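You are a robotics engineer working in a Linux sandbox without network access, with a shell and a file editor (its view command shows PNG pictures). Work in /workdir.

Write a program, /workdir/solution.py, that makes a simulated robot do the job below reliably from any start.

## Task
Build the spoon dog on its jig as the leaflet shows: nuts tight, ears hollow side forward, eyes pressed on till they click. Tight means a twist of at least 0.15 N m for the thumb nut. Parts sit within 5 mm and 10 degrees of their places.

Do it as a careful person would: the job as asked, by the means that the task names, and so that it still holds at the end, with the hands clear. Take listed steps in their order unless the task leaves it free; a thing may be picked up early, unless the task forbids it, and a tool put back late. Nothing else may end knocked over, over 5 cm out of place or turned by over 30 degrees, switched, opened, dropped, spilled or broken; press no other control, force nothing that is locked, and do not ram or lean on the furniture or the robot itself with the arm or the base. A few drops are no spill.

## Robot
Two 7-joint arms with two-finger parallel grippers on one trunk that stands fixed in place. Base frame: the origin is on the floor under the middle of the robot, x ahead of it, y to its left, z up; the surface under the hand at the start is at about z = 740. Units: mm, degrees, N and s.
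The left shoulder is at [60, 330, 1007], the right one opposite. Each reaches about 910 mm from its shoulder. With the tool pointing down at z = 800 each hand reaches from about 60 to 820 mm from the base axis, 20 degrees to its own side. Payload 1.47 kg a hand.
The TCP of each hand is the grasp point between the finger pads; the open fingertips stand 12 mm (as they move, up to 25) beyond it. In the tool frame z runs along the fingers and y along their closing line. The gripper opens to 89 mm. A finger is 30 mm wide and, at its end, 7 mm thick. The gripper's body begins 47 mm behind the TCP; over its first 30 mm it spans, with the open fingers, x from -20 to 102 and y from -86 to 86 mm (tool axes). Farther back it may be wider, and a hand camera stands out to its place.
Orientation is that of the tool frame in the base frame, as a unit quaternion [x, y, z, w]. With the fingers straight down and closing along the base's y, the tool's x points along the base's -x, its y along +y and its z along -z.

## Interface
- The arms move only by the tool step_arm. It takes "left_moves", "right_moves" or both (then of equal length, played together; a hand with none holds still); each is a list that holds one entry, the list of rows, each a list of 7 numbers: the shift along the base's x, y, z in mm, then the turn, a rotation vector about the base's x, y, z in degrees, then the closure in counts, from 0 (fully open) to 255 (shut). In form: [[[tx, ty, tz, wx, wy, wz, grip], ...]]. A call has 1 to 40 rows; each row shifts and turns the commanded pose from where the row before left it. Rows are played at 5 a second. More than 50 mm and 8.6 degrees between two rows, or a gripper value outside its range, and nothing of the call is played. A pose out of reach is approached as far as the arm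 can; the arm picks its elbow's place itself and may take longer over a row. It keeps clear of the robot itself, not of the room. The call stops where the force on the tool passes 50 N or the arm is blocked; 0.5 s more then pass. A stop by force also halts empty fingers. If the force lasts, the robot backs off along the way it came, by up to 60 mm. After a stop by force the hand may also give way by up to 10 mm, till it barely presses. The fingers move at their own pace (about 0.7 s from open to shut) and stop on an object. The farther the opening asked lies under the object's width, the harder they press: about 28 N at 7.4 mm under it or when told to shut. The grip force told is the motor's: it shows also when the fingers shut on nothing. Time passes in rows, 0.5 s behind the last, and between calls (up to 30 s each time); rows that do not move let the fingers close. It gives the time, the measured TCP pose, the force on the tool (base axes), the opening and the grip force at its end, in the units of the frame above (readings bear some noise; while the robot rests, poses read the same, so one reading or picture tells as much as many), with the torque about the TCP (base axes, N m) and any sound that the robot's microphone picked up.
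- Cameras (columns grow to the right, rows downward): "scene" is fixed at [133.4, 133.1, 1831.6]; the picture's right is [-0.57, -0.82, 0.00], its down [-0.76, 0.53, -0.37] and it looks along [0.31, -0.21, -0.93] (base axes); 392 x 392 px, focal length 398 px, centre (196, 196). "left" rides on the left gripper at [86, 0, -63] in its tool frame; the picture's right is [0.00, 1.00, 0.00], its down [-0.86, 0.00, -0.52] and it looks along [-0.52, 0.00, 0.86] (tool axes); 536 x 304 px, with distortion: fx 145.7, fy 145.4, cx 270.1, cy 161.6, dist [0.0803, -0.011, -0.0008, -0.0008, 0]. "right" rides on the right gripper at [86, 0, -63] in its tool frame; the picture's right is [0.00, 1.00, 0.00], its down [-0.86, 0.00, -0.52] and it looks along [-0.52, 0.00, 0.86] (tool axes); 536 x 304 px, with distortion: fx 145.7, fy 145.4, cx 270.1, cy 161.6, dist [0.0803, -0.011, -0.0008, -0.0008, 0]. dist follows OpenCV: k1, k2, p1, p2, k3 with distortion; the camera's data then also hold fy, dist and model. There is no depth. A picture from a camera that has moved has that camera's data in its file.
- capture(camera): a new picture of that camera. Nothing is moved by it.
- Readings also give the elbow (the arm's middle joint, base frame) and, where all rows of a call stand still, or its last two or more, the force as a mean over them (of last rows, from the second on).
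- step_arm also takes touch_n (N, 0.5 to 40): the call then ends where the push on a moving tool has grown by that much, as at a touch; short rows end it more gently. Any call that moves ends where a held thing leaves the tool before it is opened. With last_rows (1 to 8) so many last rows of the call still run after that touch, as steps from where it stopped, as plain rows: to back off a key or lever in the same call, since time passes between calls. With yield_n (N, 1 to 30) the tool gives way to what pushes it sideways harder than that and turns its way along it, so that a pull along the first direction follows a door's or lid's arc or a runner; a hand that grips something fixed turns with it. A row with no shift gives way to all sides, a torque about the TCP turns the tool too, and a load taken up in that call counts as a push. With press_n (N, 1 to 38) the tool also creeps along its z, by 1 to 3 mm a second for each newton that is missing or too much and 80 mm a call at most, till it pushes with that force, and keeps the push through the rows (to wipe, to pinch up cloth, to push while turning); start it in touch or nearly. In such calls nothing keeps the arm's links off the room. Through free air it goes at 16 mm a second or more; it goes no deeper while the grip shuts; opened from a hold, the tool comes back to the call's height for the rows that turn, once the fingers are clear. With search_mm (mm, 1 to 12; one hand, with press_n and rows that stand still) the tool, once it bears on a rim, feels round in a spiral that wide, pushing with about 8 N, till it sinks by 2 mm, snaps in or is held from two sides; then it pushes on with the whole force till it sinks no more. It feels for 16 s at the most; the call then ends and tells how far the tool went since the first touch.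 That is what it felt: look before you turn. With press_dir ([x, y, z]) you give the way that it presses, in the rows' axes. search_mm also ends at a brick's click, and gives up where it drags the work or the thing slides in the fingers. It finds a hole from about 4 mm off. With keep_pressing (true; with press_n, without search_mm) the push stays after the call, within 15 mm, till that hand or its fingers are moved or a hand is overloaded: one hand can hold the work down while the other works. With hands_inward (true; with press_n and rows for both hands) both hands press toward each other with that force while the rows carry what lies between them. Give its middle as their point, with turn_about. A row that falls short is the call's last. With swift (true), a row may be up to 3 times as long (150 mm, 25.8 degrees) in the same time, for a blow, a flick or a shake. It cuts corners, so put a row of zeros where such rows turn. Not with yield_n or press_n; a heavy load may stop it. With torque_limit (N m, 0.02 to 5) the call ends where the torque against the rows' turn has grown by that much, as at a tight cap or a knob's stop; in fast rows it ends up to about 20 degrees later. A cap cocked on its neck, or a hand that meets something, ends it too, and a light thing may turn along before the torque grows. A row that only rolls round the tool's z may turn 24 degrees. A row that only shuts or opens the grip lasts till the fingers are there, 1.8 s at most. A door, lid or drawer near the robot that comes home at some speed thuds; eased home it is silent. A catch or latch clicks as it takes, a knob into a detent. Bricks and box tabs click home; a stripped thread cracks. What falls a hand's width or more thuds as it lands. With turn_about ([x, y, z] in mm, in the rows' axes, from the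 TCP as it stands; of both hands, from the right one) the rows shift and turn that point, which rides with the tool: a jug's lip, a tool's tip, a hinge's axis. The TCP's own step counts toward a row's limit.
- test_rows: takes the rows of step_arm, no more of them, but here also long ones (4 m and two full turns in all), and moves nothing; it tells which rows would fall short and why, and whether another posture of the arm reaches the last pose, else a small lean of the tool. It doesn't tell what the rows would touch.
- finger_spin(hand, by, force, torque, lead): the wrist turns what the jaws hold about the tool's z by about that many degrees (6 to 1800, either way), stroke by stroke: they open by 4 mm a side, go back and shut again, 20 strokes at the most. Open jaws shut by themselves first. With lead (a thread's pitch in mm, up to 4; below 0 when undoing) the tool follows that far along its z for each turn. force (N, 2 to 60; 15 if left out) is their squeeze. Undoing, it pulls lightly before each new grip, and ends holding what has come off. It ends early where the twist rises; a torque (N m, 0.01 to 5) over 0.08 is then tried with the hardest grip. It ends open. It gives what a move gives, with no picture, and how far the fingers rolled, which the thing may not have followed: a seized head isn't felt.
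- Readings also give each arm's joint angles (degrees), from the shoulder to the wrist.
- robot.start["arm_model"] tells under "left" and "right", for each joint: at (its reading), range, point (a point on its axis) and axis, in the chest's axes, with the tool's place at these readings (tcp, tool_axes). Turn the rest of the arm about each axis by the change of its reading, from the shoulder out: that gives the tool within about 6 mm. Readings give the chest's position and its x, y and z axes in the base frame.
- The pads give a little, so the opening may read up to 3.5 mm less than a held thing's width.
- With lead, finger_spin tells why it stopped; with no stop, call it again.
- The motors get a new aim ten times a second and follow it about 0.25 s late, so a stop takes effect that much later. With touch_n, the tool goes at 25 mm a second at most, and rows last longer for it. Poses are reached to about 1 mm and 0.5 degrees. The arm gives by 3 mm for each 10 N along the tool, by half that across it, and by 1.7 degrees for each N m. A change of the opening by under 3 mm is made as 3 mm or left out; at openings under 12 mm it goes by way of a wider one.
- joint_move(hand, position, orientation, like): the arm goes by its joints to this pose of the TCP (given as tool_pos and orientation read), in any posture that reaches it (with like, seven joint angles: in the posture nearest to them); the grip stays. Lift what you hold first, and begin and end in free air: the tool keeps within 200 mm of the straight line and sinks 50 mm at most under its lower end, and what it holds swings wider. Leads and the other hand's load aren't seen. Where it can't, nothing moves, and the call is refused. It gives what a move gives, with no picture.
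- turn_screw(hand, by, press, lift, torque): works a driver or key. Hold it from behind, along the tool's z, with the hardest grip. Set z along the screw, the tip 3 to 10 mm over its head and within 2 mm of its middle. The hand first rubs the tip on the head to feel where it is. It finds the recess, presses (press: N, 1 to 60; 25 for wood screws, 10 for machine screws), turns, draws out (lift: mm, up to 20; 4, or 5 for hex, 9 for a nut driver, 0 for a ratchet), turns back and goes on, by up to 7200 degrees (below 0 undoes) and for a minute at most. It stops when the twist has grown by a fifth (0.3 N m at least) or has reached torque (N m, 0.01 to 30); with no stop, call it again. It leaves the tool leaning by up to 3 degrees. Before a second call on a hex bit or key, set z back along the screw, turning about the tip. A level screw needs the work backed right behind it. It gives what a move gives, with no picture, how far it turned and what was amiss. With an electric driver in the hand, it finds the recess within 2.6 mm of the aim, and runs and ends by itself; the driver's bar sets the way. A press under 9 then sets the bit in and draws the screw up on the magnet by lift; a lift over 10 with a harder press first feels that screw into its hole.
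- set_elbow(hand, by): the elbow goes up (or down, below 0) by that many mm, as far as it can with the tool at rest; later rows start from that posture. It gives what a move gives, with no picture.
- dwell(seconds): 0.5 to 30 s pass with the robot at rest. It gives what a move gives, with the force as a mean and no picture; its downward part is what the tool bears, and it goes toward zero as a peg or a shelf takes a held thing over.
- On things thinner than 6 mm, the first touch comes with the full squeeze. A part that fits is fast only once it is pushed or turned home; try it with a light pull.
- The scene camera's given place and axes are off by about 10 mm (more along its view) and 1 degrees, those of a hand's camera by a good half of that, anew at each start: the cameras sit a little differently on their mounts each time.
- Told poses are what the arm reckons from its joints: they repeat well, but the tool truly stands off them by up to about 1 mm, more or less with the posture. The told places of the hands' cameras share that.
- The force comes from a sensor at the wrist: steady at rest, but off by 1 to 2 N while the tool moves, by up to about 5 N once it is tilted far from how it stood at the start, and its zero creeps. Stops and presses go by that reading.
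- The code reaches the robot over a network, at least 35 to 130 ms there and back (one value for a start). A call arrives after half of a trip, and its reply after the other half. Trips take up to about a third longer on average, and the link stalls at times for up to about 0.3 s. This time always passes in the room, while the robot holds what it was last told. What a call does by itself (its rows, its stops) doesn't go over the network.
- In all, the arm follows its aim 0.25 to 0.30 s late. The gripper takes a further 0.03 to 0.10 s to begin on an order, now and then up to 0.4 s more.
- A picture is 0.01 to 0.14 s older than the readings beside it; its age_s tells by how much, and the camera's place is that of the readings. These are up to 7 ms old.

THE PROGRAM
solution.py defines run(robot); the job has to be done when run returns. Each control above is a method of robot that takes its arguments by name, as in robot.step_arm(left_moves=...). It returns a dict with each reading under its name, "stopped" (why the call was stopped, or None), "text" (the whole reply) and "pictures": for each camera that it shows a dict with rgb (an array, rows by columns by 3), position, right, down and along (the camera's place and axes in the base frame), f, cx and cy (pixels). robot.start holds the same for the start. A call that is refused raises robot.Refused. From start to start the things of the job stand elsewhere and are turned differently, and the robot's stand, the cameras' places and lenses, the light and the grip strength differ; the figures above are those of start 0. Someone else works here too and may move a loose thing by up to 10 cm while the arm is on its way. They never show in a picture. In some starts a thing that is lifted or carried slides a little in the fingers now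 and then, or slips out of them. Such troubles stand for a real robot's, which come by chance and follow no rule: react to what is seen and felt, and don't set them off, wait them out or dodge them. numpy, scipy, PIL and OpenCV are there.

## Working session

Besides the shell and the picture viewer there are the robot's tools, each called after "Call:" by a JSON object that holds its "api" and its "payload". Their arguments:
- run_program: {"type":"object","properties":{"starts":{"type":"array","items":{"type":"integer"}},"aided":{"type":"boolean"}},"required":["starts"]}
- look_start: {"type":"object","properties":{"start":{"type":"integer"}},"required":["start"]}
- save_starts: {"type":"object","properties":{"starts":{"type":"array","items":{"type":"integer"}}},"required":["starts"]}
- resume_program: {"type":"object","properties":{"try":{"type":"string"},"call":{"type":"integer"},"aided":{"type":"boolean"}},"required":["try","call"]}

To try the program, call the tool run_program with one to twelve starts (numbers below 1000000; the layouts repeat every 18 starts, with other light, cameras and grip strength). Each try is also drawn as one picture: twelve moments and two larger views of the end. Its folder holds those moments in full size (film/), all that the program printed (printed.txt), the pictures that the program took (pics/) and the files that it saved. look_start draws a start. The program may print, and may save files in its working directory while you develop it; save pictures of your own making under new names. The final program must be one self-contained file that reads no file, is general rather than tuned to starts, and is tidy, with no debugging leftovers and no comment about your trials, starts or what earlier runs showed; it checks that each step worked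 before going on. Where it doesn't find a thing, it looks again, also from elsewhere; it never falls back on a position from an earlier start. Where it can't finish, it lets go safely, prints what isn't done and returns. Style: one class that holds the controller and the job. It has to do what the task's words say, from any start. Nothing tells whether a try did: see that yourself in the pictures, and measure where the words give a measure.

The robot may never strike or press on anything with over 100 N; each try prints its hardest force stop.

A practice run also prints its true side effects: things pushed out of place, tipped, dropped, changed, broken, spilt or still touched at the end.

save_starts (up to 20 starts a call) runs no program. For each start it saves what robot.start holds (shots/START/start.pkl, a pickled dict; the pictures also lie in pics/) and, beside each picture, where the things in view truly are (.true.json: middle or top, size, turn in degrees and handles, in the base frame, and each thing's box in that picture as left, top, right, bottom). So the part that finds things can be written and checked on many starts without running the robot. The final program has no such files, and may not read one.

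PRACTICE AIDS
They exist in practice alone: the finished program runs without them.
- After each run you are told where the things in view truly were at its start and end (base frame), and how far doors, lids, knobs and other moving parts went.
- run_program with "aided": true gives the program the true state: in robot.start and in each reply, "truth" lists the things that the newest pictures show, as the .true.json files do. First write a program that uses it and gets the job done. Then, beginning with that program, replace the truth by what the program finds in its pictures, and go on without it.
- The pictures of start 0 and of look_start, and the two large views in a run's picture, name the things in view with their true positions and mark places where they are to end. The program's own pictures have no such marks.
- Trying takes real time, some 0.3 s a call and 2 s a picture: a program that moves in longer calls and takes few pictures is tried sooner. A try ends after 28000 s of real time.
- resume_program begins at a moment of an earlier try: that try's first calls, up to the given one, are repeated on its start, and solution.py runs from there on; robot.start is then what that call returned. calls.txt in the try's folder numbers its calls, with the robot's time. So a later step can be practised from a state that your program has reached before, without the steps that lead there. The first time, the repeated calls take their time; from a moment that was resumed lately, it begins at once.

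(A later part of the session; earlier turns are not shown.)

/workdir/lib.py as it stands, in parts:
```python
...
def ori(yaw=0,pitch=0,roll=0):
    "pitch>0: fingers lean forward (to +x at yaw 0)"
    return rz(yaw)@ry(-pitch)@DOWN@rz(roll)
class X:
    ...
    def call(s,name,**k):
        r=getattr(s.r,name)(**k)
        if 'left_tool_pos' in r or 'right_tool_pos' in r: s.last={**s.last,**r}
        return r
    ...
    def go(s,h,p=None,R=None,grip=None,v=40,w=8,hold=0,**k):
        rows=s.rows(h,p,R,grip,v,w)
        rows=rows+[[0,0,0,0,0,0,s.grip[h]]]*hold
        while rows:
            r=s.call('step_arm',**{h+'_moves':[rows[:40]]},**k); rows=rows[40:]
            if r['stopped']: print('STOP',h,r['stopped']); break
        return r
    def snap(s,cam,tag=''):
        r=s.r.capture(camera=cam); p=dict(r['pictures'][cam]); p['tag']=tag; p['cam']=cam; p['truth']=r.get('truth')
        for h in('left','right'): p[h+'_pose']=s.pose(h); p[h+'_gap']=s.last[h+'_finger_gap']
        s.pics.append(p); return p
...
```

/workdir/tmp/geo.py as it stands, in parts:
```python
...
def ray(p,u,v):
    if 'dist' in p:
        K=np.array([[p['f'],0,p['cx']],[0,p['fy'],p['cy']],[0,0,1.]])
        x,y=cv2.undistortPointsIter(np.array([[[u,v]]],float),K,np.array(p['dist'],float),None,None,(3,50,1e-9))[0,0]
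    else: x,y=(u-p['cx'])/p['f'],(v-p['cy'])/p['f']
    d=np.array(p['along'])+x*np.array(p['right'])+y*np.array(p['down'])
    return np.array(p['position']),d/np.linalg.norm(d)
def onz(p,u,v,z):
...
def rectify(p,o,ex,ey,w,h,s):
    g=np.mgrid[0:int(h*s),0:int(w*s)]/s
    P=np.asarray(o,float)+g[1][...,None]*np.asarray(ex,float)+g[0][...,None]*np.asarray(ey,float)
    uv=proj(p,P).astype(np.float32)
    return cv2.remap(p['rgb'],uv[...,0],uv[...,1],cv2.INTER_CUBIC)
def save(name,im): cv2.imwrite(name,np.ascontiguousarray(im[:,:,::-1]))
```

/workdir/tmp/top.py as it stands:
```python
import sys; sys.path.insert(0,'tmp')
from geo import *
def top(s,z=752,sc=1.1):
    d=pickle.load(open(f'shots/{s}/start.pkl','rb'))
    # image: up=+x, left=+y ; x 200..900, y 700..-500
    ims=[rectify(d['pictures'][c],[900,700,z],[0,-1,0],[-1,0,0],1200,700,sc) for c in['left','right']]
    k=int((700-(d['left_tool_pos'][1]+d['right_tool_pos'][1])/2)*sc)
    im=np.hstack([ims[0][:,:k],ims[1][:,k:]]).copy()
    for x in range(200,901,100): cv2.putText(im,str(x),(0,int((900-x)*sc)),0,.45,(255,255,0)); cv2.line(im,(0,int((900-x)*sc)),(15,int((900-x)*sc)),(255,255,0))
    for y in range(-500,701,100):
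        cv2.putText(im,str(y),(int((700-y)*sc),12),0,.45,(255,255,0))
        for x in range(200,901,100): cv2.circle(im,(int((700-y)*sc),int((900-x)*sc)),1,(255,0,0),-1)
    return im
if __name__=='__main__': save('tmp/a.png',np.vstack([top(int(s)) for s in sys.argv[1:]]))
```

```bash
cd /workdir; cat > tmp/sheet.py <<'E'
import sys; sys.path.insert(0,'/workdir/tmp')
from geo import *
def virt(p,T,half,px=420,gain=None):
    "virtual pinhole view toward T, half-width in mm at T, z up"
    T=np.asarray(T,float);d=T-p['position'];d/=np.linalg.norm(d)
    r=np.array(p['right']);r=r-d*(r@d);r/=np.linalg.norm(r);dn=np.cross(d,r)
    r,dn=-r,-dn
    im=rectify(p,T-half*r-half*dn,r,dn,2*half,2*half,px/2/half+1e-6)[:px,:px]
    g=gain or 1.5
    return np.clip(im*float(g),0,255).astype(np.uint8)
def grid(ims,n):
    ims=list(ims)
    while len(ims)%n: ims.append(ims[0]*0)
    return np.vstack([np.hstack(ims[i:i+n]) for i in range(0,len(ims),n)])
def lab(im,t):
    im=im.copy();cv2.putText(im,str(t),(3,14),0,.5,(255,255,0));return im
E
python3 -c "
import sys; sys.path.insert(0,'tmp')
from sheet import *
P=pickle.load(open('runs/005_start11/pics.pkl','rb'))
print([(i,p['tag']) for i,p in enumerate(P)])
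save('tmp/a.png',grid([lab(virt(P[i],[493,-212,800] if i<5 else [628,-352,805],75,340),i) for i in range(8)],4))
T=[[352,-142,782]]*3+[[357,-253,793]]*3+[[359,-320,760]]*3+[[282,33,750]]*2+[[269,-84,747]]*2+[[498,-61,751]]*2
H=[40]*3+[50]*3+[40]*3+[22]*6
save('tmp/b.png',grid([lab(virt(P[8+i],T[i],H[i],270),8+i) for i in range(15)],5))
"
```

```text
[(0, 'rh'), (1, 'rh'), (2, 'rh'), (3, 'rh'), (4, 'rh'), (5, 'lf'), (6, 'lf'), (7, 'lf'), (8, 'ear'), (9, 'ear'), (10, 'ear'), (11, 'tail'), (12, 'tail'), (13, 'tail'), (14, 'sp'), (15, 'sp'), (16, 'sp'), (17, 'nut'), (18, 'nut'), (19, 'eye'), (20, 'eye'), (21, 'nutside'), (22, 'nutside'), (23, 'jig'), (24, 'jig'), (25, 'jig'), (26, 'jig'), (27, 'jig'), (28, 'jig')]
```

View /workdir/tmp/a.png

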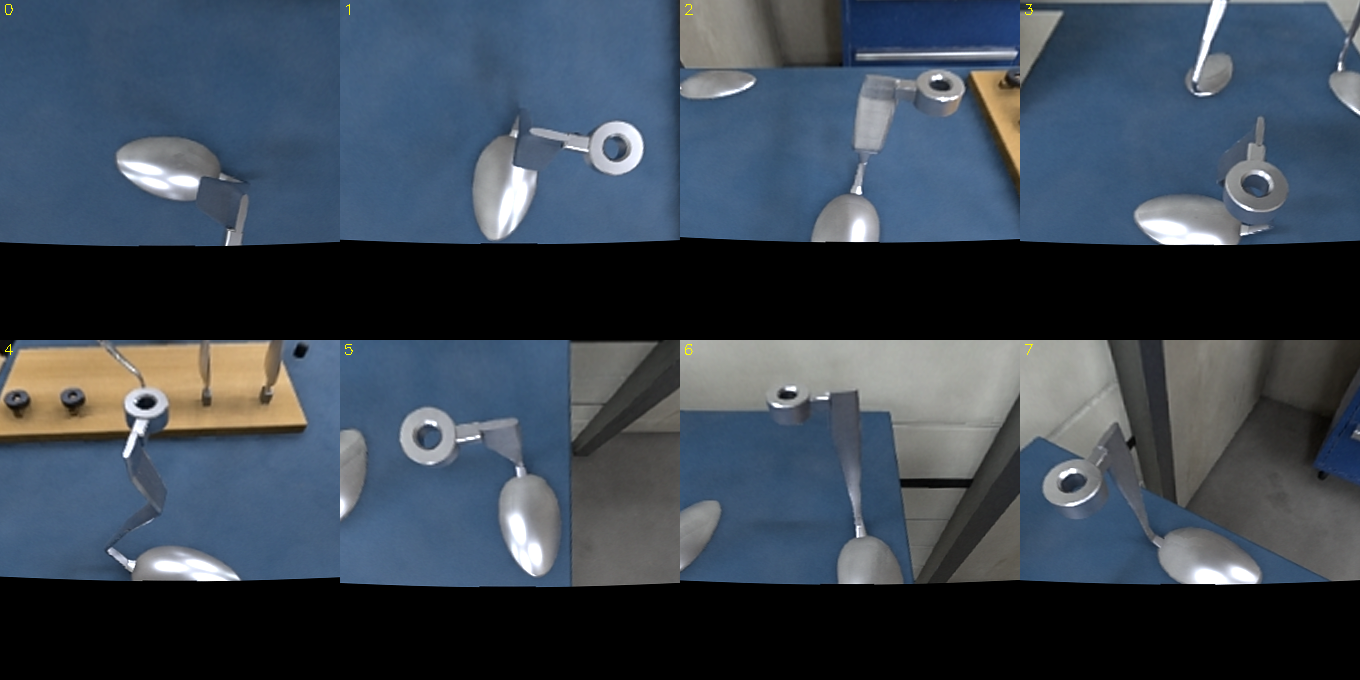

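View /workdir/tmp/b.png

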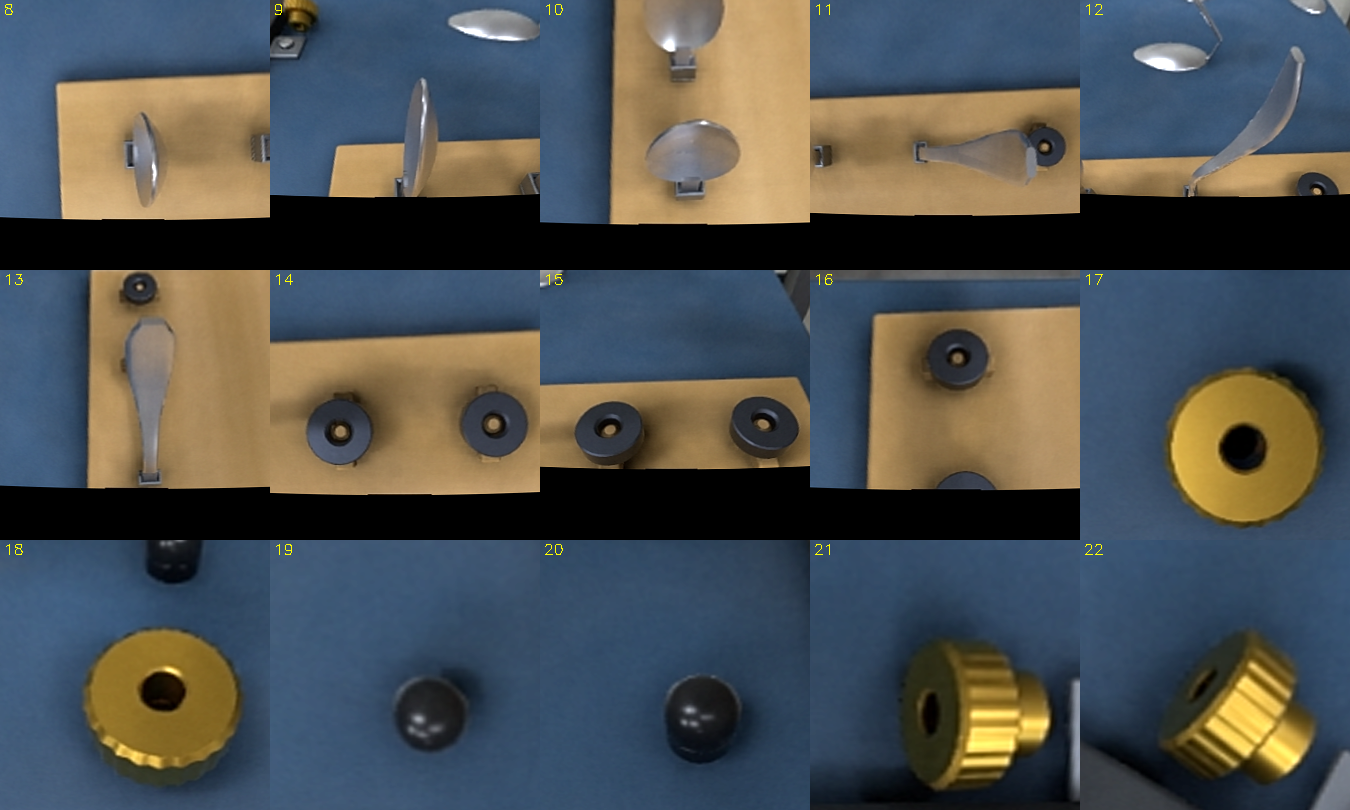

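```bash
cd /workdir; python3 -c "
import sys; sys.path.insert(0,'tmp')
from sheet import *
P=pickle.load(open('runs/005_start17/pics.pkl','rb'))
print([(i,p['tag']) for i,p in enumerate(P)])
T=sum([[t,t] for t in [[332,345,760],[362,250,755],[352,185,755],[360,140,755]]],[])
save('tmp/a.png',grid([lab(virt(P[i],T[i],42,340),i) for i in range(8)],4))
T=[[347,472,779]]*6+[[436,440,768]]*6
save('tmp/b.png',grid([lab(virt(P[8+i],T[i],50 if i<6 else 35,340),8+i) for i in range(12)],4))
P=pickle.load(open('runs/005_start11/pics.pkl','rb'))
save('tmp/c.png',grid([np.clip(P[i]['rgb'][::-1,::-1]*1.8,0,255).astype(np.uint8) for i in [23,24,26,28]],2))
"
```

```text
[(0, 'spine'), (1, 'spine'), (2, 'spine'), (3, 'spine'), (4, 'spine'), (5, 'spine'), (6, 'spine'), (7, 'spine'), (8, 'skull'), (9, 'skull'), (10, 'skull'), (11, 'skull'), (12, 'skull'), (13, 'skull'), (14, 'tongue'), (15, 'tongue'), (16, 'tongue'), (17, 'tongue'), (18, 'tongue'), (19, 'tongue'), (20, 'tongue'), (21, 'tongue'), (22, 'tongue'), (23, 'tongue'), (24, 'tongue'), (25, 'tongue')]
```

View /workdir/tmp/a.png

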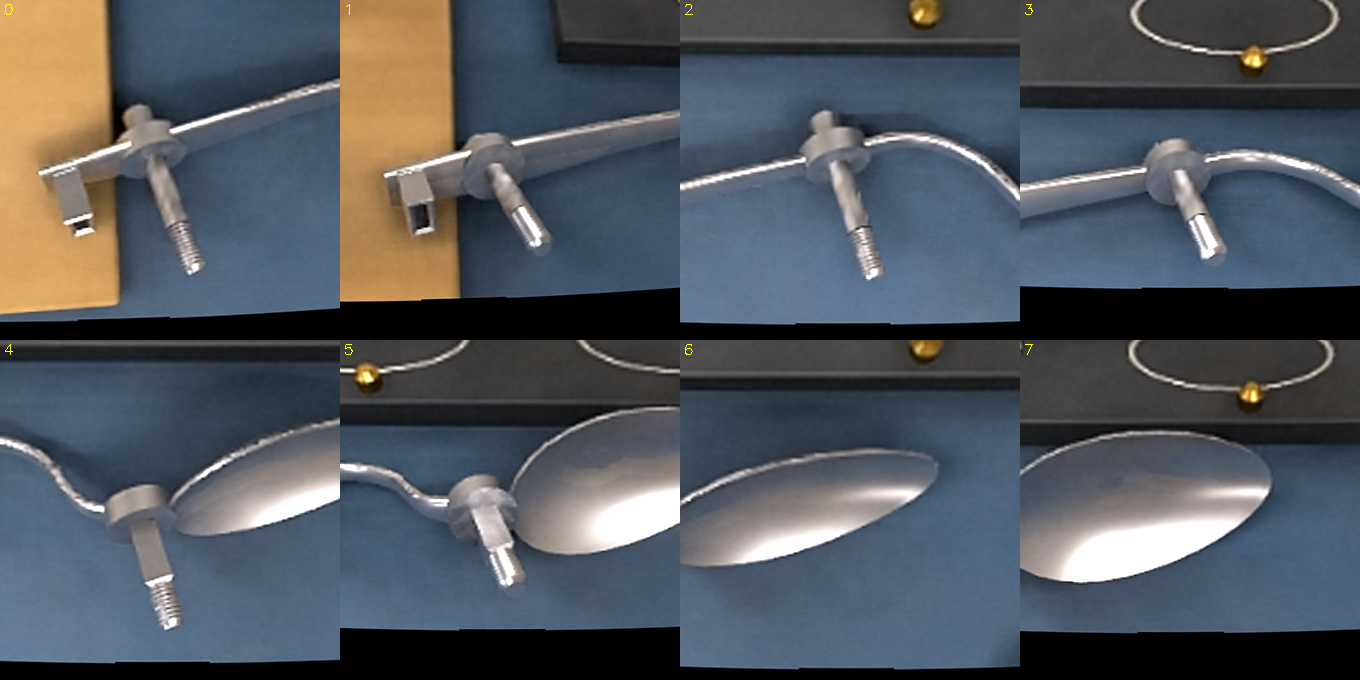

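View /workdir/tmp/b.png

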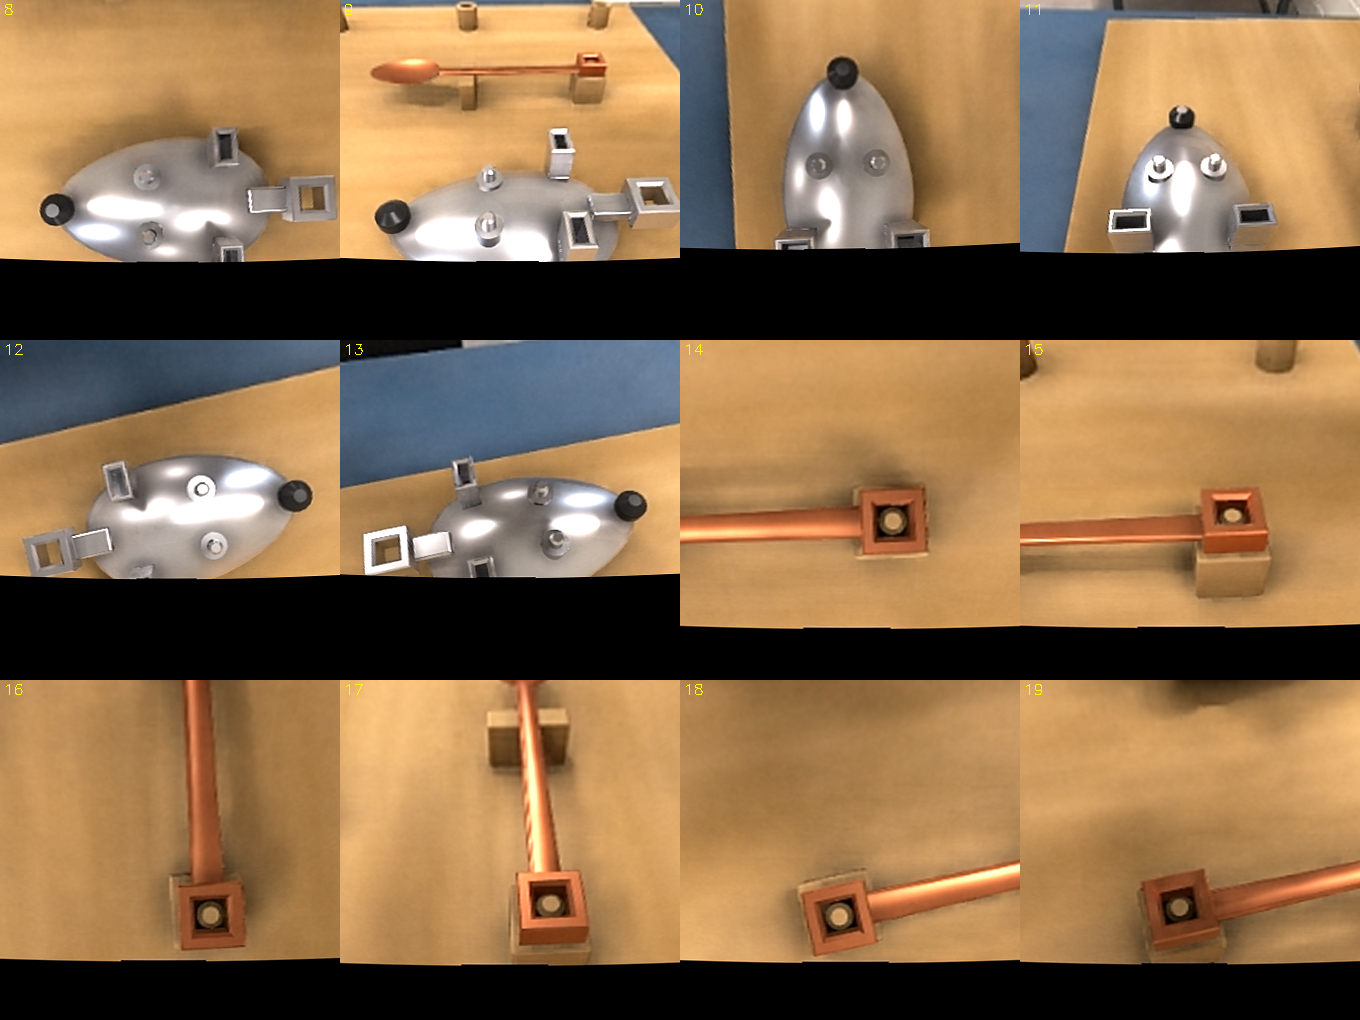

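View /workdir/tmp/c.png

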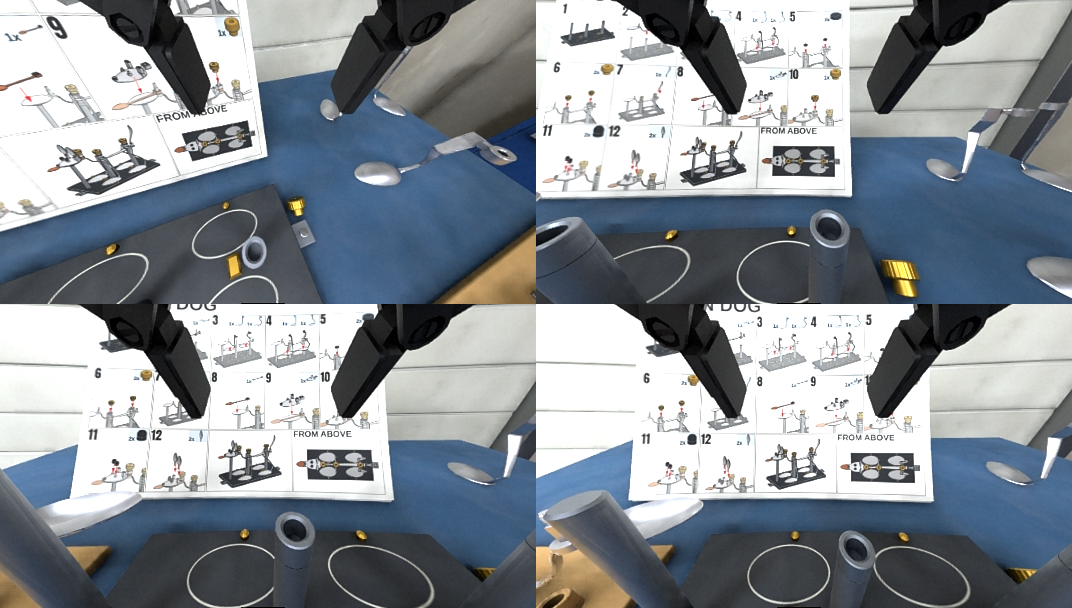

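```bash
cd /workdir
cat > solution.py <<'E'
import os,sys,time,pickle
def run(robot):
    sys.path.insert(0,'/workdir')
    from lib import X,ori,np
    x=X(robot); t0=time.time()
    x.go('right',[390,-350,1080])
    x.go('left',[300,230,900])
    for g in [0,40,80,120,160,190,210,225,240,255]:
        r=x.go('left',grip=g,hold=3); print(g,r['left_finger_gap'],r['left_gripper_force'],r['clock'])
    x.go('left',[330,120,900])
    x.go('left',[330,0,850])
    for g in [255,200,130,60,0]:
        x.go('left',[330,0,775],grip=g,hold=2)
        r=x.go('left',[330,0,745],v=1,touch_n=2); print(g,r['left_finger_gap'],r['left_tool_pos'],r['left_ft_force'],r['clock'])
        r=x.call('dwell',seconds=.5); print('   ',r['left_tool_pos'],r['left_ft_force'])
        x.snap('left')
    x.go('left',[330,0,850])
    print('small')
    for d in [(0.3,0,0)]*4+[(-0.3,0,0)]*4+[(0,0.5,0)]*3+[(0,-0.5,0)]*3+[(0,0,-0.5)]*3+[(20,0,0),(0,20,0),(-20,0,0),(0,-20,0),(0,0,-20),(0,0,20)]:
        r=x.call('step_arm',left_moves=[[[*d,0,0,0,0]]]); a=r['left_tool_pos']; c=r['clock']
        r=x.call('dwell',seconds=.5); print(d,a,r['left_tool_pos'],r['left_orientation'],r['left_ft_force'],c)
    print('real',time.time()-t0,r['clock'])
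    x.go('left',[330,100,1000])
    r=robot.test_rows(left_moves=[[[0,0,0,0,0,-90,0],[500,0,0,0,0,0,0]]]); print(r)
    from scipy.spatial.transform import Rotation as Rot
    t0=time.time()
    r=x.call('joint_move',hand='left',position=[400,150,1000],orientation=list(Rot.from_matrix(ori(170,0)).as_quat())); print(r['text'],time.time()-t0)
    t0=time.time(); x.snap('left'); print('pic',time.time()-t0)
    x.save()
E
```

```text
(no output)
```

Call:
{"api": "run_program", "payload": {"starts": [0]}}

```text
start 0: the program ran to its end; ended at 105 s after 85 calls; force stops 0; side effects: none; picture: runs/006_start0/film.png
truly, at the start (base frame, mm): spoon spine middle [432.0, 186.0, 759.0], turned 30.0 degrees; spoon tongue middle [475.0, 341.0, 768.0], turned -86.0 degrees; spoon skull middle [381.0, 321.0, 779.0], turned -86.0 degrees; right hind leg middle [489.0, -249.0, 791.0], turned -95.0 degrees; left hind leg middle [714.0, -357.0, 795.0], turned -82.0 degrees; right front leg middle [597.0, -240.0, 791.0], turned -97.0 degrees; left front leg middle [497.0, -359.0, 795.0], turned 66.0 degrees; spoon ear middle [400.0, -175.0, 780.0], turned -90.0 degrees; spoon ear middle [400.0, -225.0, 780.0], turned -90.0 degrees; spoon tail middle [400.0, -286.0, 793.0], turned -90.0 degrees; spacer ring middle [400.0, -330.0, 759.0], turned -90.0 degrees; spacer ring middle [400.0, -375.0, 759.0], turned -90.0 degrees; thumb nut middle [600.0, -164.0, 749.0], turned -92.0 degrees; thumb nut middle [282.0, -371.0, 749.0], turned 163.0 degrees; thumb nut middle [605.0, -383.0, 749.0], turned 87.0 degrees; bead eye middle [411.0, -98.0, 746.0], turned -42.0 degrees
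truly, at the end (base frame, mm): spoon spine middle [432.0, 186.0, 759.0], turned 30.0 degrees; spoon tongue middle [475.0, 341.0, 768.0], turned -86.0 degrees; spoon skull middle [381.0, 321.0, 779.0], turned -86.0 degrees; right hind leg middle [489.0, -249.0, 791.0], turned -95.0 degrees; left hind leg middle [714.0, -357.0, 795.0], turned -82.0 degrees; right front leg middle [597.0, -240.0, 791.0], turned -97.0 degrees; left front leg middle [497.0, -359.0, 795.0], turned 66.0 degrees; spoon ear middle [400.0, -175.0, 780.0], turned -90.0 degrees; spoon ear middle [400.0, -225.0, 780.0], turned -90.0 degrees; spoon tail middle [400.0, -286.0, 793.0], turned -90.0 degrees; spacer ring middle [400.0, -330.0, 759.0], turned -90.0 degrees; spacer ring middle [400.0, -375.0, 759.0], turned -90.0 degrees; thumb nut middle [600.0, -164.0, 749.0], turned -92.0 degrees; thumb nut middle [282.0, -371.0, 749.0], turned 163.0 degrees; thumb nut middle [605.0, -383.0, 749.0], turned 87.0 degrees; bead eye middle [411.0, -98.0, 746.0], turned -42.0 degrees
.5, 850.1] [-0.001, 1.0, 0.0, 0.0] [0.2, 0.0, -0.1] 74.3
(0, 0.5, 0) [330.7, 1.5, 850.1] [330.7, 1.5, 850.1] [-0.001, 1.0, 0.0, 0.0] [0.1, 0.0, 0.1] 76.2
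(0, -0.5, 0) [330.7, 1.5, 850.1] [330.7, 1.5, 850.1] [-0.001, 1.0, 0.0, 0.0] [0.1, -0.2, -0.1] 78.1
(0, -0.5, 0) [330.7, 1.5, 850.1] [330.7, 1.5, 850.1] [-0.001, 1.0, 0.0, 0.0] [-0.1, 0.0, 0.0] 80.0
(0, -0.5, 0) [330.2, 0.4, 850.2] [330.2, 0.5, 850.2] [-0.001, 1.0, 0.0, 0.0] [0.2, 0.0, 0.0] 81.9
(0, 0, -0.5) [330.2, 0.5, 850.2] [330.2, 0.5, 850.2] [-0.001, 1.0, 0.0, 0.0] [0.1, 0.0, 0.0] 83.8
(0, 0, -0.5) [330.3, 0.6, 849.1] [330.3, 0.6, 849.2] [-0.001, 1.0, 0.0, 0.0] [0.0, 0.0, 0.0] 85.8
(0, 0, -0.5) [330.3, 0.6, 849.2] [330.3, 0.6, 849.2] [-0.001, 1.0, 0.0, 0.0] [0.0, 0.0, 0.0] 87.7
(20, 0, 0) [350.9, 0.4, 849.1] [350.6, 0.6, 848.8] [-0.001, 1.0, 0.0, 0.0] [0.1, 0.1, 0.0] 89.6
(0, 20, 0) [350.2, 20.7, 848.6] [350.5, 20.4, 848.8] [0.0, 1.0, 0.0, 0.0] [-0.1, 0.0, -0.1] 91.5
(-20, 0, 0) [330.9, 20.7, 849.0] [330.8, 20.7, 848.7] [-0.001, 1.0, 0.0, 0.0] [0.2, -0.1, 0.0] 93.4
(0, -20, 0) [329.6, 0.3, 848.2] [329.7, 0.6, 848.3] [-0.001, 1.0, 0.0, 0.0] [0.0, 0.0, -0.1] 95.3
(0, 0, -20) [330.5, 0.2, 828.8] [330.4, 0.5, 828.5] [0.0, 1.0, 0.0, 0.0] [0.2, -0.2, 0.1] 97.2
(0, 0, 20) [329.8, 1.0, 848.3] [330.1, 0.6, 848.8] [-0.001, 1.0, 0.0, 0.0] [0.1, -0.1, -0.1] 99.2
real 59.48627018928528 100.3
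{'stopped': None, 'text': 'left hand would fall short: row 2 (row 2: joint 7 at its end (1 is at the shoulder); short by 421.0 mm and 0.0 degrees; no clear posture reaches the last pose from here)', 'left hand would fall short': 'row 2 (row 2: joint 7 at its end (1 is at the shoulder); short by 421.0 mm and 0.0 degrees; no clear posture reaches the last pose from here)', 'pictures': {}}
clock: 105.2
left_tool_pos: [399.9, 149.9, 999.9]
left_orientation: [0.996, -0.086, 0.001, 0.0]
left_ft_force: [0.0, -0.1, 0.0]
left_ft_torque: [0.01, 0.0, 0.0]
left_finger_gap: 88.9
left_gripper_force: 0.0
left_joint angles: [-53.5, -49.5, 60.6, 126.2, 41.7, 85.2, -18.6]
left_elbow: [-26.0, 137.0, 1217.1]
right_tool_pos: [389.9, -350.1, 1079.7]
right_orientation: [0.0, 1.0, 0.001, 0.0]
right_ft_force: [0.0, 0.1, -0.1]
right_ft_torque: [-0.02, 0.01, 0.0]
right_finger_gap: 88.9
right_gripper_force: 0.0
right_joint angles: [72.3, -53.3, -45.6, 122.4, -35.3, 98.7, -145.3]
right_elbow: [31.1, -543.9, 1212.0]
chest position: [0.1, -0.0, 1007.2]
chest axes: [[1.0, 0.0, 0.0], [0.0, 1.0, 0.0], [0.0, 0.0, 1.0]] 1.790271520614624
pic 0.652155876159668
```

```bash
cd /workdir; cat $(ls -d runs/* | tail -1)/printed.txt | head -70 | cut -c1-400
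```

```text
0 88.9 0.1 4.6
40 74.9 0.1 6.2
80 60.9 0.0 7.8
120 46.9 0.0 9.5
160 32.9 0.1 11.1
190 22.8 0.0 12.7
210 16.1 0.0 14.4
225 10.1 0.1 16.0
240 5.6 0.1 17.8
255 0.0 22.7 19.2
STOP left stopped in row 12 (left hand): the force on the tool changed by as much as was asked; the commanded pose now lies on the row's line, as far along as the tool got
255 0.0 [329.9, -0.7, 764.0] [0.2, 0.0, 0.4] 28.0
    [329.9, -0.8, 764.0] [0.0, 0.2, 0.1]
STOP left stopped in row 12 (left hand): the force on the tool changed by as much as was asked; the commanded pose now lies on the row's line, as far along as the tool got
200 18.9 [329.9, 0.3, 764.9] [0.1, 0.0, 0.2] 33.3
    [329.9, 0.2, 764.9] [0.1, -0.1, 0.0]
STOP left stopped in row 14 (left hand): the force on the tool changed by as much as was asked; the commanded pose now lies on the row's line, as far along as the tool got
130 44.1 [329.9, -0.3, 763.5] [0.0, 0.0, 0.3] 39.2
    [329.8, -0.3, 763.5] [0.0, 0.0, 0.1]
STOP left stopped in row 18 (left hand): the force on the tool changed by as much as was asked; the commanded pose now lies on the row's line, as far along as the tool got
60 67.9 [330.8, 0.1, 759.1] [-0.1, 0.0, 0.4] 45.9
    [330.7, 0.1, 759.1] [-0.1, 0.0, 0.2]
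STOP left stopped in row 24 (left hand): the force on the tool changed by as much as was asked; the commanded pose now lies on the row's line, as far along as the tool got
0 88.9 [329.5, -0.2, 751.9] [0.2, -0.2, 0.4] 53.8
    [329.5, -0.2, 751.9] [0.2, 0.0, 0.3]
small
(0.3, 0, 0) [330.1, 0.7, 850.1] [330.1, 0.7, 850.0] [-0.001, 1.0, 0.0, 0.0] [0.1, -0.1, 0.0] 57.0
(0.3, 0, 0) [331.0, -0.0, 850.1] [330.9, -0.0, 850.0] [-0.001, 1.0, 0.0, 0.0] [0.1, -0.1, -0.1] 58.9
(0.3, 0, 0) [330.9, -0.0, 850.0] [330.9, -0.0, 850.0] [-0.001, 1.0, 0.0, 0.0] [-0.1, 0.0, 0.1] 60.9
(0.3, 0, 0) [331.6, 0.9, 850.0] [331.5, 0.8, 850.0] [-0.001, 1.0, 0.0, 0.0] [-0.2, -0.1, 0.0] 62.8
(-0.3, 0, 0) [331.5, 0.8, 850.0] [331.5, 0.8, 850.0] [-0.001, 1.0, 0.0, 0.0] [-0.2, -0.1, -0.3] 64.7
(-0.3, 0, 0) [331.5, 0.8, 850.0] [331.5, 0.8, 850.0] [-0.001, 1.0, 0.0, 0.0] [-0.2, 0.0, 0.1] 66.6
(-0.3, 0, 0) [330.9, -0.0, 850.1] [330.9, 0.1, 850.1] [-0.001, 1.0, 0.0, 0.0] [0.0, 0.0, 0.0] 68.5
(-0.3, 0, 0) [330.1, 0.5, 850.2] [330.2, 0.5, 850.2] [-0.001, 1.0, 0.0, 0.0] [0.1, -0.1, 0.2] 70.5
(0, 0.5, 0) [330.2, 0.5, 850.2] [330.2, 0.5, 850.2] [-0.001, 1.0, 0.0, 0.0] [0.0, -0.2, -0.1] 72.4
(0, 0.5, 0) [330.7, 1.6, 850.1] [330.7, 1.5, 850.1] [-0.001, 1.0, 0.0, 0.0] [0.2, 0.0, -0.1] 74.3
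(0, 0.5, 0) [330.7, 1.5, 850.1] [330.7, 1.5, 850.1] [-0.001, 1.0, 0.0, 0.0] [0.1, 0.0, 0.1] 76.2
(0, -0.5, 0) [330.7, 1.5, 850.1] [330.7, 1.5, 850.1] [-0.001, 1.0, 0.0, 0.0] [0.1, -0.2, -0.1] 78.1
(0, -0.5, 0) [330.7, 1.5, 850.1] [330.7, 1.5, 850.1] [-0.001, 1.0, 0.0, 0.0] [-0.1, 0.0, 0.0] 80.0
(0, -0.5, 0) [330.2, 0.4, 850.2] [330.2, 0.5, 850.2] [-0.001, 1.0, 0.0, 0.0] [0.2, 0.0, 0.0] 81.9
(0, 0, -0.5) [330.2, 0.5, 850.2] [330.2, 0.5, 850.2] [-0.001, 1.0, 0.0, 0.0] [0.1, 0.0, 0.0] 83.8
(0, 0, -0.5) [330.3, 0.6, 849.1] [330.3, 0.6, 849.2] [-0.001, 1.0, 0.0, 0.0] [0.0, 0.0, 0.0] 85.8
(0, 0, -0.5) [330.3, 0.6, 849.2] [330.3, 0.6, 849.2] [-0.001, 1.0, 0.0, 0.0] [0.0, 0.0, 0.0] 87.7
(20, 0, 0) [350.9, 0.4, 849.1] [350.6, 0.6, 848.8] [-0.001, 1.0, 0.0, 0.0] [0.1, 0.1, 0.0] 89.6
(0, 20, 0) [350.2, 20.7, 848.6] [350.5, 20.4, 848.8] [0.0, 1.0, 0.0, 0.0] [-0.1, 0.0, -0.1] 91.5
(-20, 0, 0) [330.9, 20.7, 849.0] [330.8, 20.7, 848.7] [-0.001, 1.0, 0.0, 0.0] [0.2, -0.1, 0.0] 93.4
(0, -20, 0) [329.6, 0.3, 848.2] [329.7, 0.6, 848.3] [-0.001, 1.0, 0.0, 0.0] [0.0, 0.0, -0.1] 95.3
(0, 0, -20) [330.5, 0.2, 828.8] [330.4, 0.5, 828.5] [0.0, 1.0, 0.0, 0.0] [0.2, -0.2, 0.1] 97.2
(0, 0, 20) [329.8, 1.0, 848.3] [330.1, 0.6, 848.8] [-0.001, 1.0, 0.0, 0.0] [0.1, -0.1, -0.1] 99.2
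real 59.48627018928528 100.3
{'stopped': None, 'text': 'left hand would fall short: row 2 (row 2: joint 7 at its end (1 is at the shoulder); short by 421.0 mm and 0.0 degrees; no clear posture reaches the last pose from here)', 'left hand would fall short': 'row 2 (row 2: joint 7 at its end (1 is at the shoulder); short by 421.0 mm and 0.0 degrees; no clear posture reaches the last pose from here)', 'pictures': {}}
clock: 105.2
left_tool_pos: [399.9, 149.9, 999.9]
left_orientation: [0.996, -0.086, 0.001, 0.0]
left_ft_force: [0.0, -0.1, 0.0]
left_ft_torque: [0.01, 0.0, 0.0]
left_finger_gap: 88.9
left_gripper_force: 0.0
left_joint angles: [-53.5, -49.5, 60.6, 126.2, 41.7, 85.2, -18.6]
left_elbow: [-26.0, 137.0, 1217.1]
right_tool_pos: [389.9, -350.1, 1079.7]
right_orientation: [0.0, 1.0, 0.001, 0.0]
right_ft_force: [0.0, 0.1, -0.1]
right_ft_torque: [-0.02, 0.01, 0.0]
right_finger_gap: 88.9
right_gripper_force: 0.0
right_joint angles: [72.3, -53.3, -45.6, 122.4, -35.3, 98.7, -145.3]
right_elbow: [31.1, -543.9, 1212.0]
chest position: [0.1, -0.0, 1007.2]
chest axes: [[1.0, 0.0, 0.0], [0.0, 1.0, 0.0], [0.0, 0.0, 1.0]] 1.790271520614624
```

```bash
cd /workdir; stat -c '%y %n' runs/005_start1?/solution.py runs/005_start1?/pics.pkl runs/005_start1?/film.png; ps aux | head -20; which gcc cc; python3 -c "import numba" ; pip list 2>/dev/null | head -30
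```

```text
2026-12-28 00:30:12.923143699 +0000 runs/005_start11/solution.py
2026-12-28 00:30:13.294227155 +0000 runs/005_start17/solution.py
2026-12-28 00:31:45.789069656 +0000 runs/005_start11/pics.pkl
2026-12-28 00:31:34.861069195 +0000 runs/005_start17/pics.pkl
1970-01-01 00:00:00.000000000 +0000 runs/005_start11/film.png
1970-01-01 00:00:00.000000000 +0000 runs/005_start17/film.png
USER       PID %CPU %MEM    VSZ   RSS TTY      STAT START   TIME COMMAND
root         1  0.5  0.3  64692 12592 ?        S<Ll 00:23   0:03 /process_api --firecracker-init --addr 0.0.0.0:2024 --max-ws-buffer-size 32768 --block-local-connections --log-vsock-port 5002 --control-vsock-port 5001 --listen-vsock-port 2024 --tcp-readiness-only --auth-required
root         2  0.0  0.0      0     0 ?        S    00:23   0:00 [kthreadd]
root         3  0.0  0.0      0     0 ?        S    00:23   0:00 [pool_workqueue_release]
root         4  0.0  0.0      0     0 ?        I<   00:23   0:00 [kworker/R-rcu_gp]
root         5  0.0  0.0      0     0 ?        I<   00:23   0:00 [kworker/R-sync_wq]
root         6  0.0  0.0      0     0 ?        I<   00:23   0:00 [kworker/R-kvfree_rcu_reclaim]
root         7  0.0  0.0      0     0 ?        I<   00:23   0:00 [kworker/R-slub_flushwq]
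root         8  0.0  0.0      0     0 ?        I<   00:23   0:00 [kworker/R-netns]
root        10  0.0  0.0      0     0 ?        I<   00:23   0:00 [kworker/0:0H-kblockd]
root        12  0.0  0.0      0     0 ?        I    00:23   0:00 [kworker/u8:0-ext4-rsv-conversion]
root        13  0.0  0.0      0     0 ?        I<   00:23   0:00 [kworker/R-mm_percpu_wq]
root        14  0.0  0.0      0     0 ?        S    00:23   0:00 [ksoftirqd/0]
root        15  0.0  0.0      0     0 ?        I    00:23   0:00 [rcu_preempt]
root        16  0.0  0.0      0     0 ?        S    00:23   0:00 [rcu_exp_par_gp_kthread_worker/0]
root        17  0.0  0.0      0     0 ?        S    00:23   0:00 [rcu_exp_gp_kthread_worker]
root        18  0.0  0.0      0     0 ?        S    00:23   0:00 [migration/0]
root        19  0.0  0.0      0     0 ?        I<   00:23   0:00 [kworker/R-vmap_drain]
root        20  0.0  0.0      0     0 ?        I<   00:23   0:00 [kworker/R-vmap_drain_helpers]
root        21  0.0  0.0      0     0 ?        S    00:23   0:00 [cpuhp/0]which: no gcc in (/usr/local/sbin:/usr/local/bin:/usr/sbin:/usr/bin:/sbin:/bin)
which: no cc in (/usr/local/sbin:/usr/local/bin:/usr/sbin:/usr/bin:/sbin:/bin)
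Traceback (most recent call last):
  File "<string>", line 1, in <module>
    import numba
ModuleNotFoundError: No module named 'numba'
```

```bash
cd /workdir
cat > kin.py <<'E'
import numpy as np
from scipy.spatial.transform import Rotation
def skew(a):
    return np.array([[0, -a[2], a[1]], [a[2], 0, -a[0]], [-a[1], a[0], 0.0]])
def pose(R=np.eye(3), p=(0, 0, 0)):
    T = np.eye(4); T[:3, :3] = R; T[:3, 3] = p
    return T
def make_arm(model, chest):
    axis = np.array(model["axis"], float); axis /= np.linalg.norm(axis, axis=1)[:, None]
    K = np.array([skew(a) for a in axis])
    R = Rotation.from_matrix(np.array(model["tool_axes"], float).T).as_matrix()
    return dict(axis=axis, K=K, KK=K @ K, point=np.array(model["point"]) + chest, at=np.array(model["at"], float),
                range=np.array(model["range"], float), tool=pose(R, np.array(model["tcp"]) + chest))
def forward(arm, q):
    n = len(q); a = np.radians(q - arm["at"])
    turns = np.eye(3) + np.sin(a)[..., None, None] * arm["K"] + (1 - np.cos(a))[..., None, None] * arm["KK"]
    R = np.tile(np.eye(3), (n, 1, 1)); p = np.zeros((n, 3)); pts = np.empty((n, 7, 3)); axes = np.empty((n, 7, 3))
    for j in range(7):
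        pts[:, j] = R @ arm["point"][j] + p; axes[:, j] = R @ arm["axis"][j]
        R = R @ turns[:, j]; p = pts[:, j] - R @ arm["point"][j]
    T = np.tile(np.eye(4), (n, 1, 1)); T[:, :3, :3] = R @ arm["tool"][:3, :3]; T[:, :3, 3] = R @ arm["tool"][:3, 3] + p
    return T, pts, axes
def inverse(arm, T, q, steps=40):
    q = np.array(q, float); lo, hi = arm["range"].T; mid = (lo + hi) / 2; half = (hi - lo) / 2
    for i in range(steps):
        F, pts, axes = forward(arm, q)
        e = np.concatenate([(T[:, :3, 3] - F[:, :3, 3]) / 300, Rotation.from_matrix(T[:, :3, :3] @ F[:, :3, :3].transpose(0, 2, 1)).as_rotvec()], 1)
        J = np.concatenate([np.cross(axes, F[:, None, :3, 3] - pts) / 300, axes], 2).transpose(0, 2, 1)
        pull = -0.3 * ((q - mid) / half) ** 7 - 0.08 * np.radians(q) * [0, 0, 1, 0, .5, 0, 0]
        pull *= i < steps - 5
        d = pull + (J.transpose(0, 2, 1) @ np.linalg.solve(J @ J.transpose(0, 2, 1) + 2e-3 * np.eye(6), (e - (J @ pull[..., None])[..., 0])[..., None]))[..., 0]
        q += np.degrees(d / np.maximum(1, np.abs(d).max(1) / 0.5)[:, None])
        q[:, 6] = (q[:, 6] + 180) % 360 - 180
        q = np.clip(q, lo + 1, hi - 1)
    return q, np.linalg.norm(e, axis=1) * 300, np.minimum(q - lo, hi - q)
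E
python3 -c "
import pickle,time,numpy as np
from kin import *
from lib import ori
np.set_printoptions(precision=0,suppress=True,linewidth=150)
d=pickle.load(open('shots/0/start.pkl','rb'))
A={h:make_arm(d['arm_model'][h],np.array(d['chest position'])) for h in['left','right']}
for h in A:
    T,p,a=forward(A[h],np.zeros((1,7)));print(h,T[0,:3].tolist(),p[0].round().tolist(),a[0].round(2).tolist())
T,p,a=forward(A['left'],np.array([[-53.5, -49.5, 60.6, 126.2, 41.7, 85.2, -18.6],[37.2, 30.8, 0.8, 80.2, -20.2, 50.4, -131.9]]));print(T[:,:3,3].round(1).tolist())
for h,y,s in [('left',60,-1),('right',-60,1)]:
  for roll in [0,90,180,270]:
    T=pose(ori(90*s,90,roll),[400,y,950])[None]
    q,e,m=inverse(A[h],T,A[h]['at'][None],60);print(h,roll,q,e,m.min())
t=time.time();q,e,m=inverse(A['left'],np.repeat(T,200,0),np.tile(A['left']['at'],(200,1)));print(time.time()-t)
"
```

```text
left [[-0.9999999804116432, -0.0001876885768141222, 6.284673001294773e-05, -40.77736636895344], [0.0001876989755399299, -0.9999999686899707, 0.00016549668485720085, 330.0464689007289], [6.281566620813876e-05, 0.00016550847788202725, 0.9999999843305682, 1889.5590879507859]] [[60.0, 330.0, 1007.0], [60.0, 330.0, 1007.0], [60.0, 330.0, 1300.0], [113.0, 330.0, 1300.0], [35.0, 330.0, 1643.0], [35.0, 330.0, 1643.0], [-41.0, 330.0, 1740.0]] [[0.0, 0.0, -1.0], [-0.0, 1.0, 0.0], [-0.0, 0.0, -1.0], [0.0, 1.0, -0.0], [-0.0, -0.0, -1.0], [0.0, 1.0, -0.0], [-0.0, -0.0, -1.0]]
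right [[-0.9999999966179811, 6.117849088849143e-05, -5.496571766153025e-05, -41.00193587678126], [-6.117857414279413e-05, -0.9999999981274464, 1.51297908156903e-06, -329.9314713296121], [-5.496562499713068e-05, 1.5163418008379182e-06, 0.9999999984882404, 1889.4717970622025]] [[60.0, -330.0, 1007.0], [60.0, -330.0, 1007.0], [60.0, -330.0, 1300.0], [113.0, -330.0, 1300.0], [35.0, -330.0, 1643.0], [35.0, -330.0, 1643.0], [-41.0, -330.0, 1740.0]] [[0.0, 0.0, 1.0], [0.0, 1.0, 0.0], [-0.0, 0.0, 1.0], [0.0, 1.0, 0.0], [-0.0, -0.0, 1.0], [0.0, 1.0, 0.0], [-0.0, 0.0, 1.0]]
[[399.7, 149.4, 999.9], [639.7, -59.2, 979.7]]
left 0 [[100. -81. -94. 153.  30.  20.  59.]] [0.] 27.707415955922727
left 90 [[  4.   7.   0. 147.  94.  88. -64.]] [0.] 33.97762598601588
left 180 [[   5.    7.   -1.  147.   94.   88. -154.]] [0.] 21.023597382937993
left 270 [[ 10.   7.  -6. 147.  94.  89. 116.]] [0.] 33.968695390940354
right 0 [[100. -82. -95. 154.  28.  19.  60.]] [0.] 27.49864381088517
right 90 [[  96. -106. -106.  152.  -38.   22. -162.]] [0.] 10.309416956138733
right 180 [[ 100.  -82.  -95.  154.   27.   19. -119.]] [0.] 27.447541247367838
right 270 [[ 12.   7.  -8. 147.  94.  89. -64.]] [0.] 33.96531767211661
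0.04013371467590332
```

```bash
cd /workdir; cat >> lib.py <<'E'
    def jm(s,h,p,R,seed=None):
        import kin
        A=kin.make_arm(s.r.start['arm_model'][h],np.array(s.r.start['chest position']))
        T=kin.pose(R,p)[None]; rng=np.random.default_rng(0)
        seeds=np.vstack([s.last[h+'_joint angles'],[0,20,0,100,0,80,0]+rng.normal(size=(30,7))*[40,20,30,20,60,30,90]])
        q,e,m=kin.inverse(A,np.repeat(T,len(seeds),0),seeds,60)
        c=e*10+np.abs(q[:,2])*.3+np.abs(q[:,4])*.1+np.maximum(0,20-m.min(1))*5
        q=q[c.argmin()]
        r=s.call('joint_move',hand=h,position=[float(v) for v in p],orientation=[float(v) for v in Rot.from_matrix(R).as_quat()],like=[float(v) for v in q])
        print('jm',h,q.round().tolist(),r[h+'_joint angles'],r['stopped'],r['clock'])
        return r
E
cat > solution.py <<'E'
import os,sys,time,pickle
def run(robot):
    sys.path.insert(0,'/workdir')
    from lib import X,ori,np
    x=X(robot); t0=time.time()
    x.go('right',[390,-350,1120])
    x.jm('left',[330,30,990],ori(-90,90,0))
    x.jm('right',[330,-20,1090],ori(-90,0)@np.eye(3)) if 0 else None
    x.jm('right',[390,50,1100],ori(0,0))
    for g in [0,110,190,255]:
        x.go('left',grip=g,hold=2); x.snap('right',f'x{g}'); x.snap('left',f'own{g}')
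    x.go('right',[390,150,1130]); x.snap('right','back')
    x.go('right',[390,40,1200])
    x.jm('left',[330,30,990],ori(-90,90,90))
    x.go('right',[420,60,1130]); x.snap('right','y')
    x.go('right',[420,170,1130]); x.snap('right','y')
    x.go('right',[420,170,1200])
    x.jm('left',[330,30,990],ori(-90,90,180))
    x.snap('right','cam')
    x.go('right',[420,70,1180]);x.snap('right','cam')
    x.save()
E
```

```text
(no output)
```

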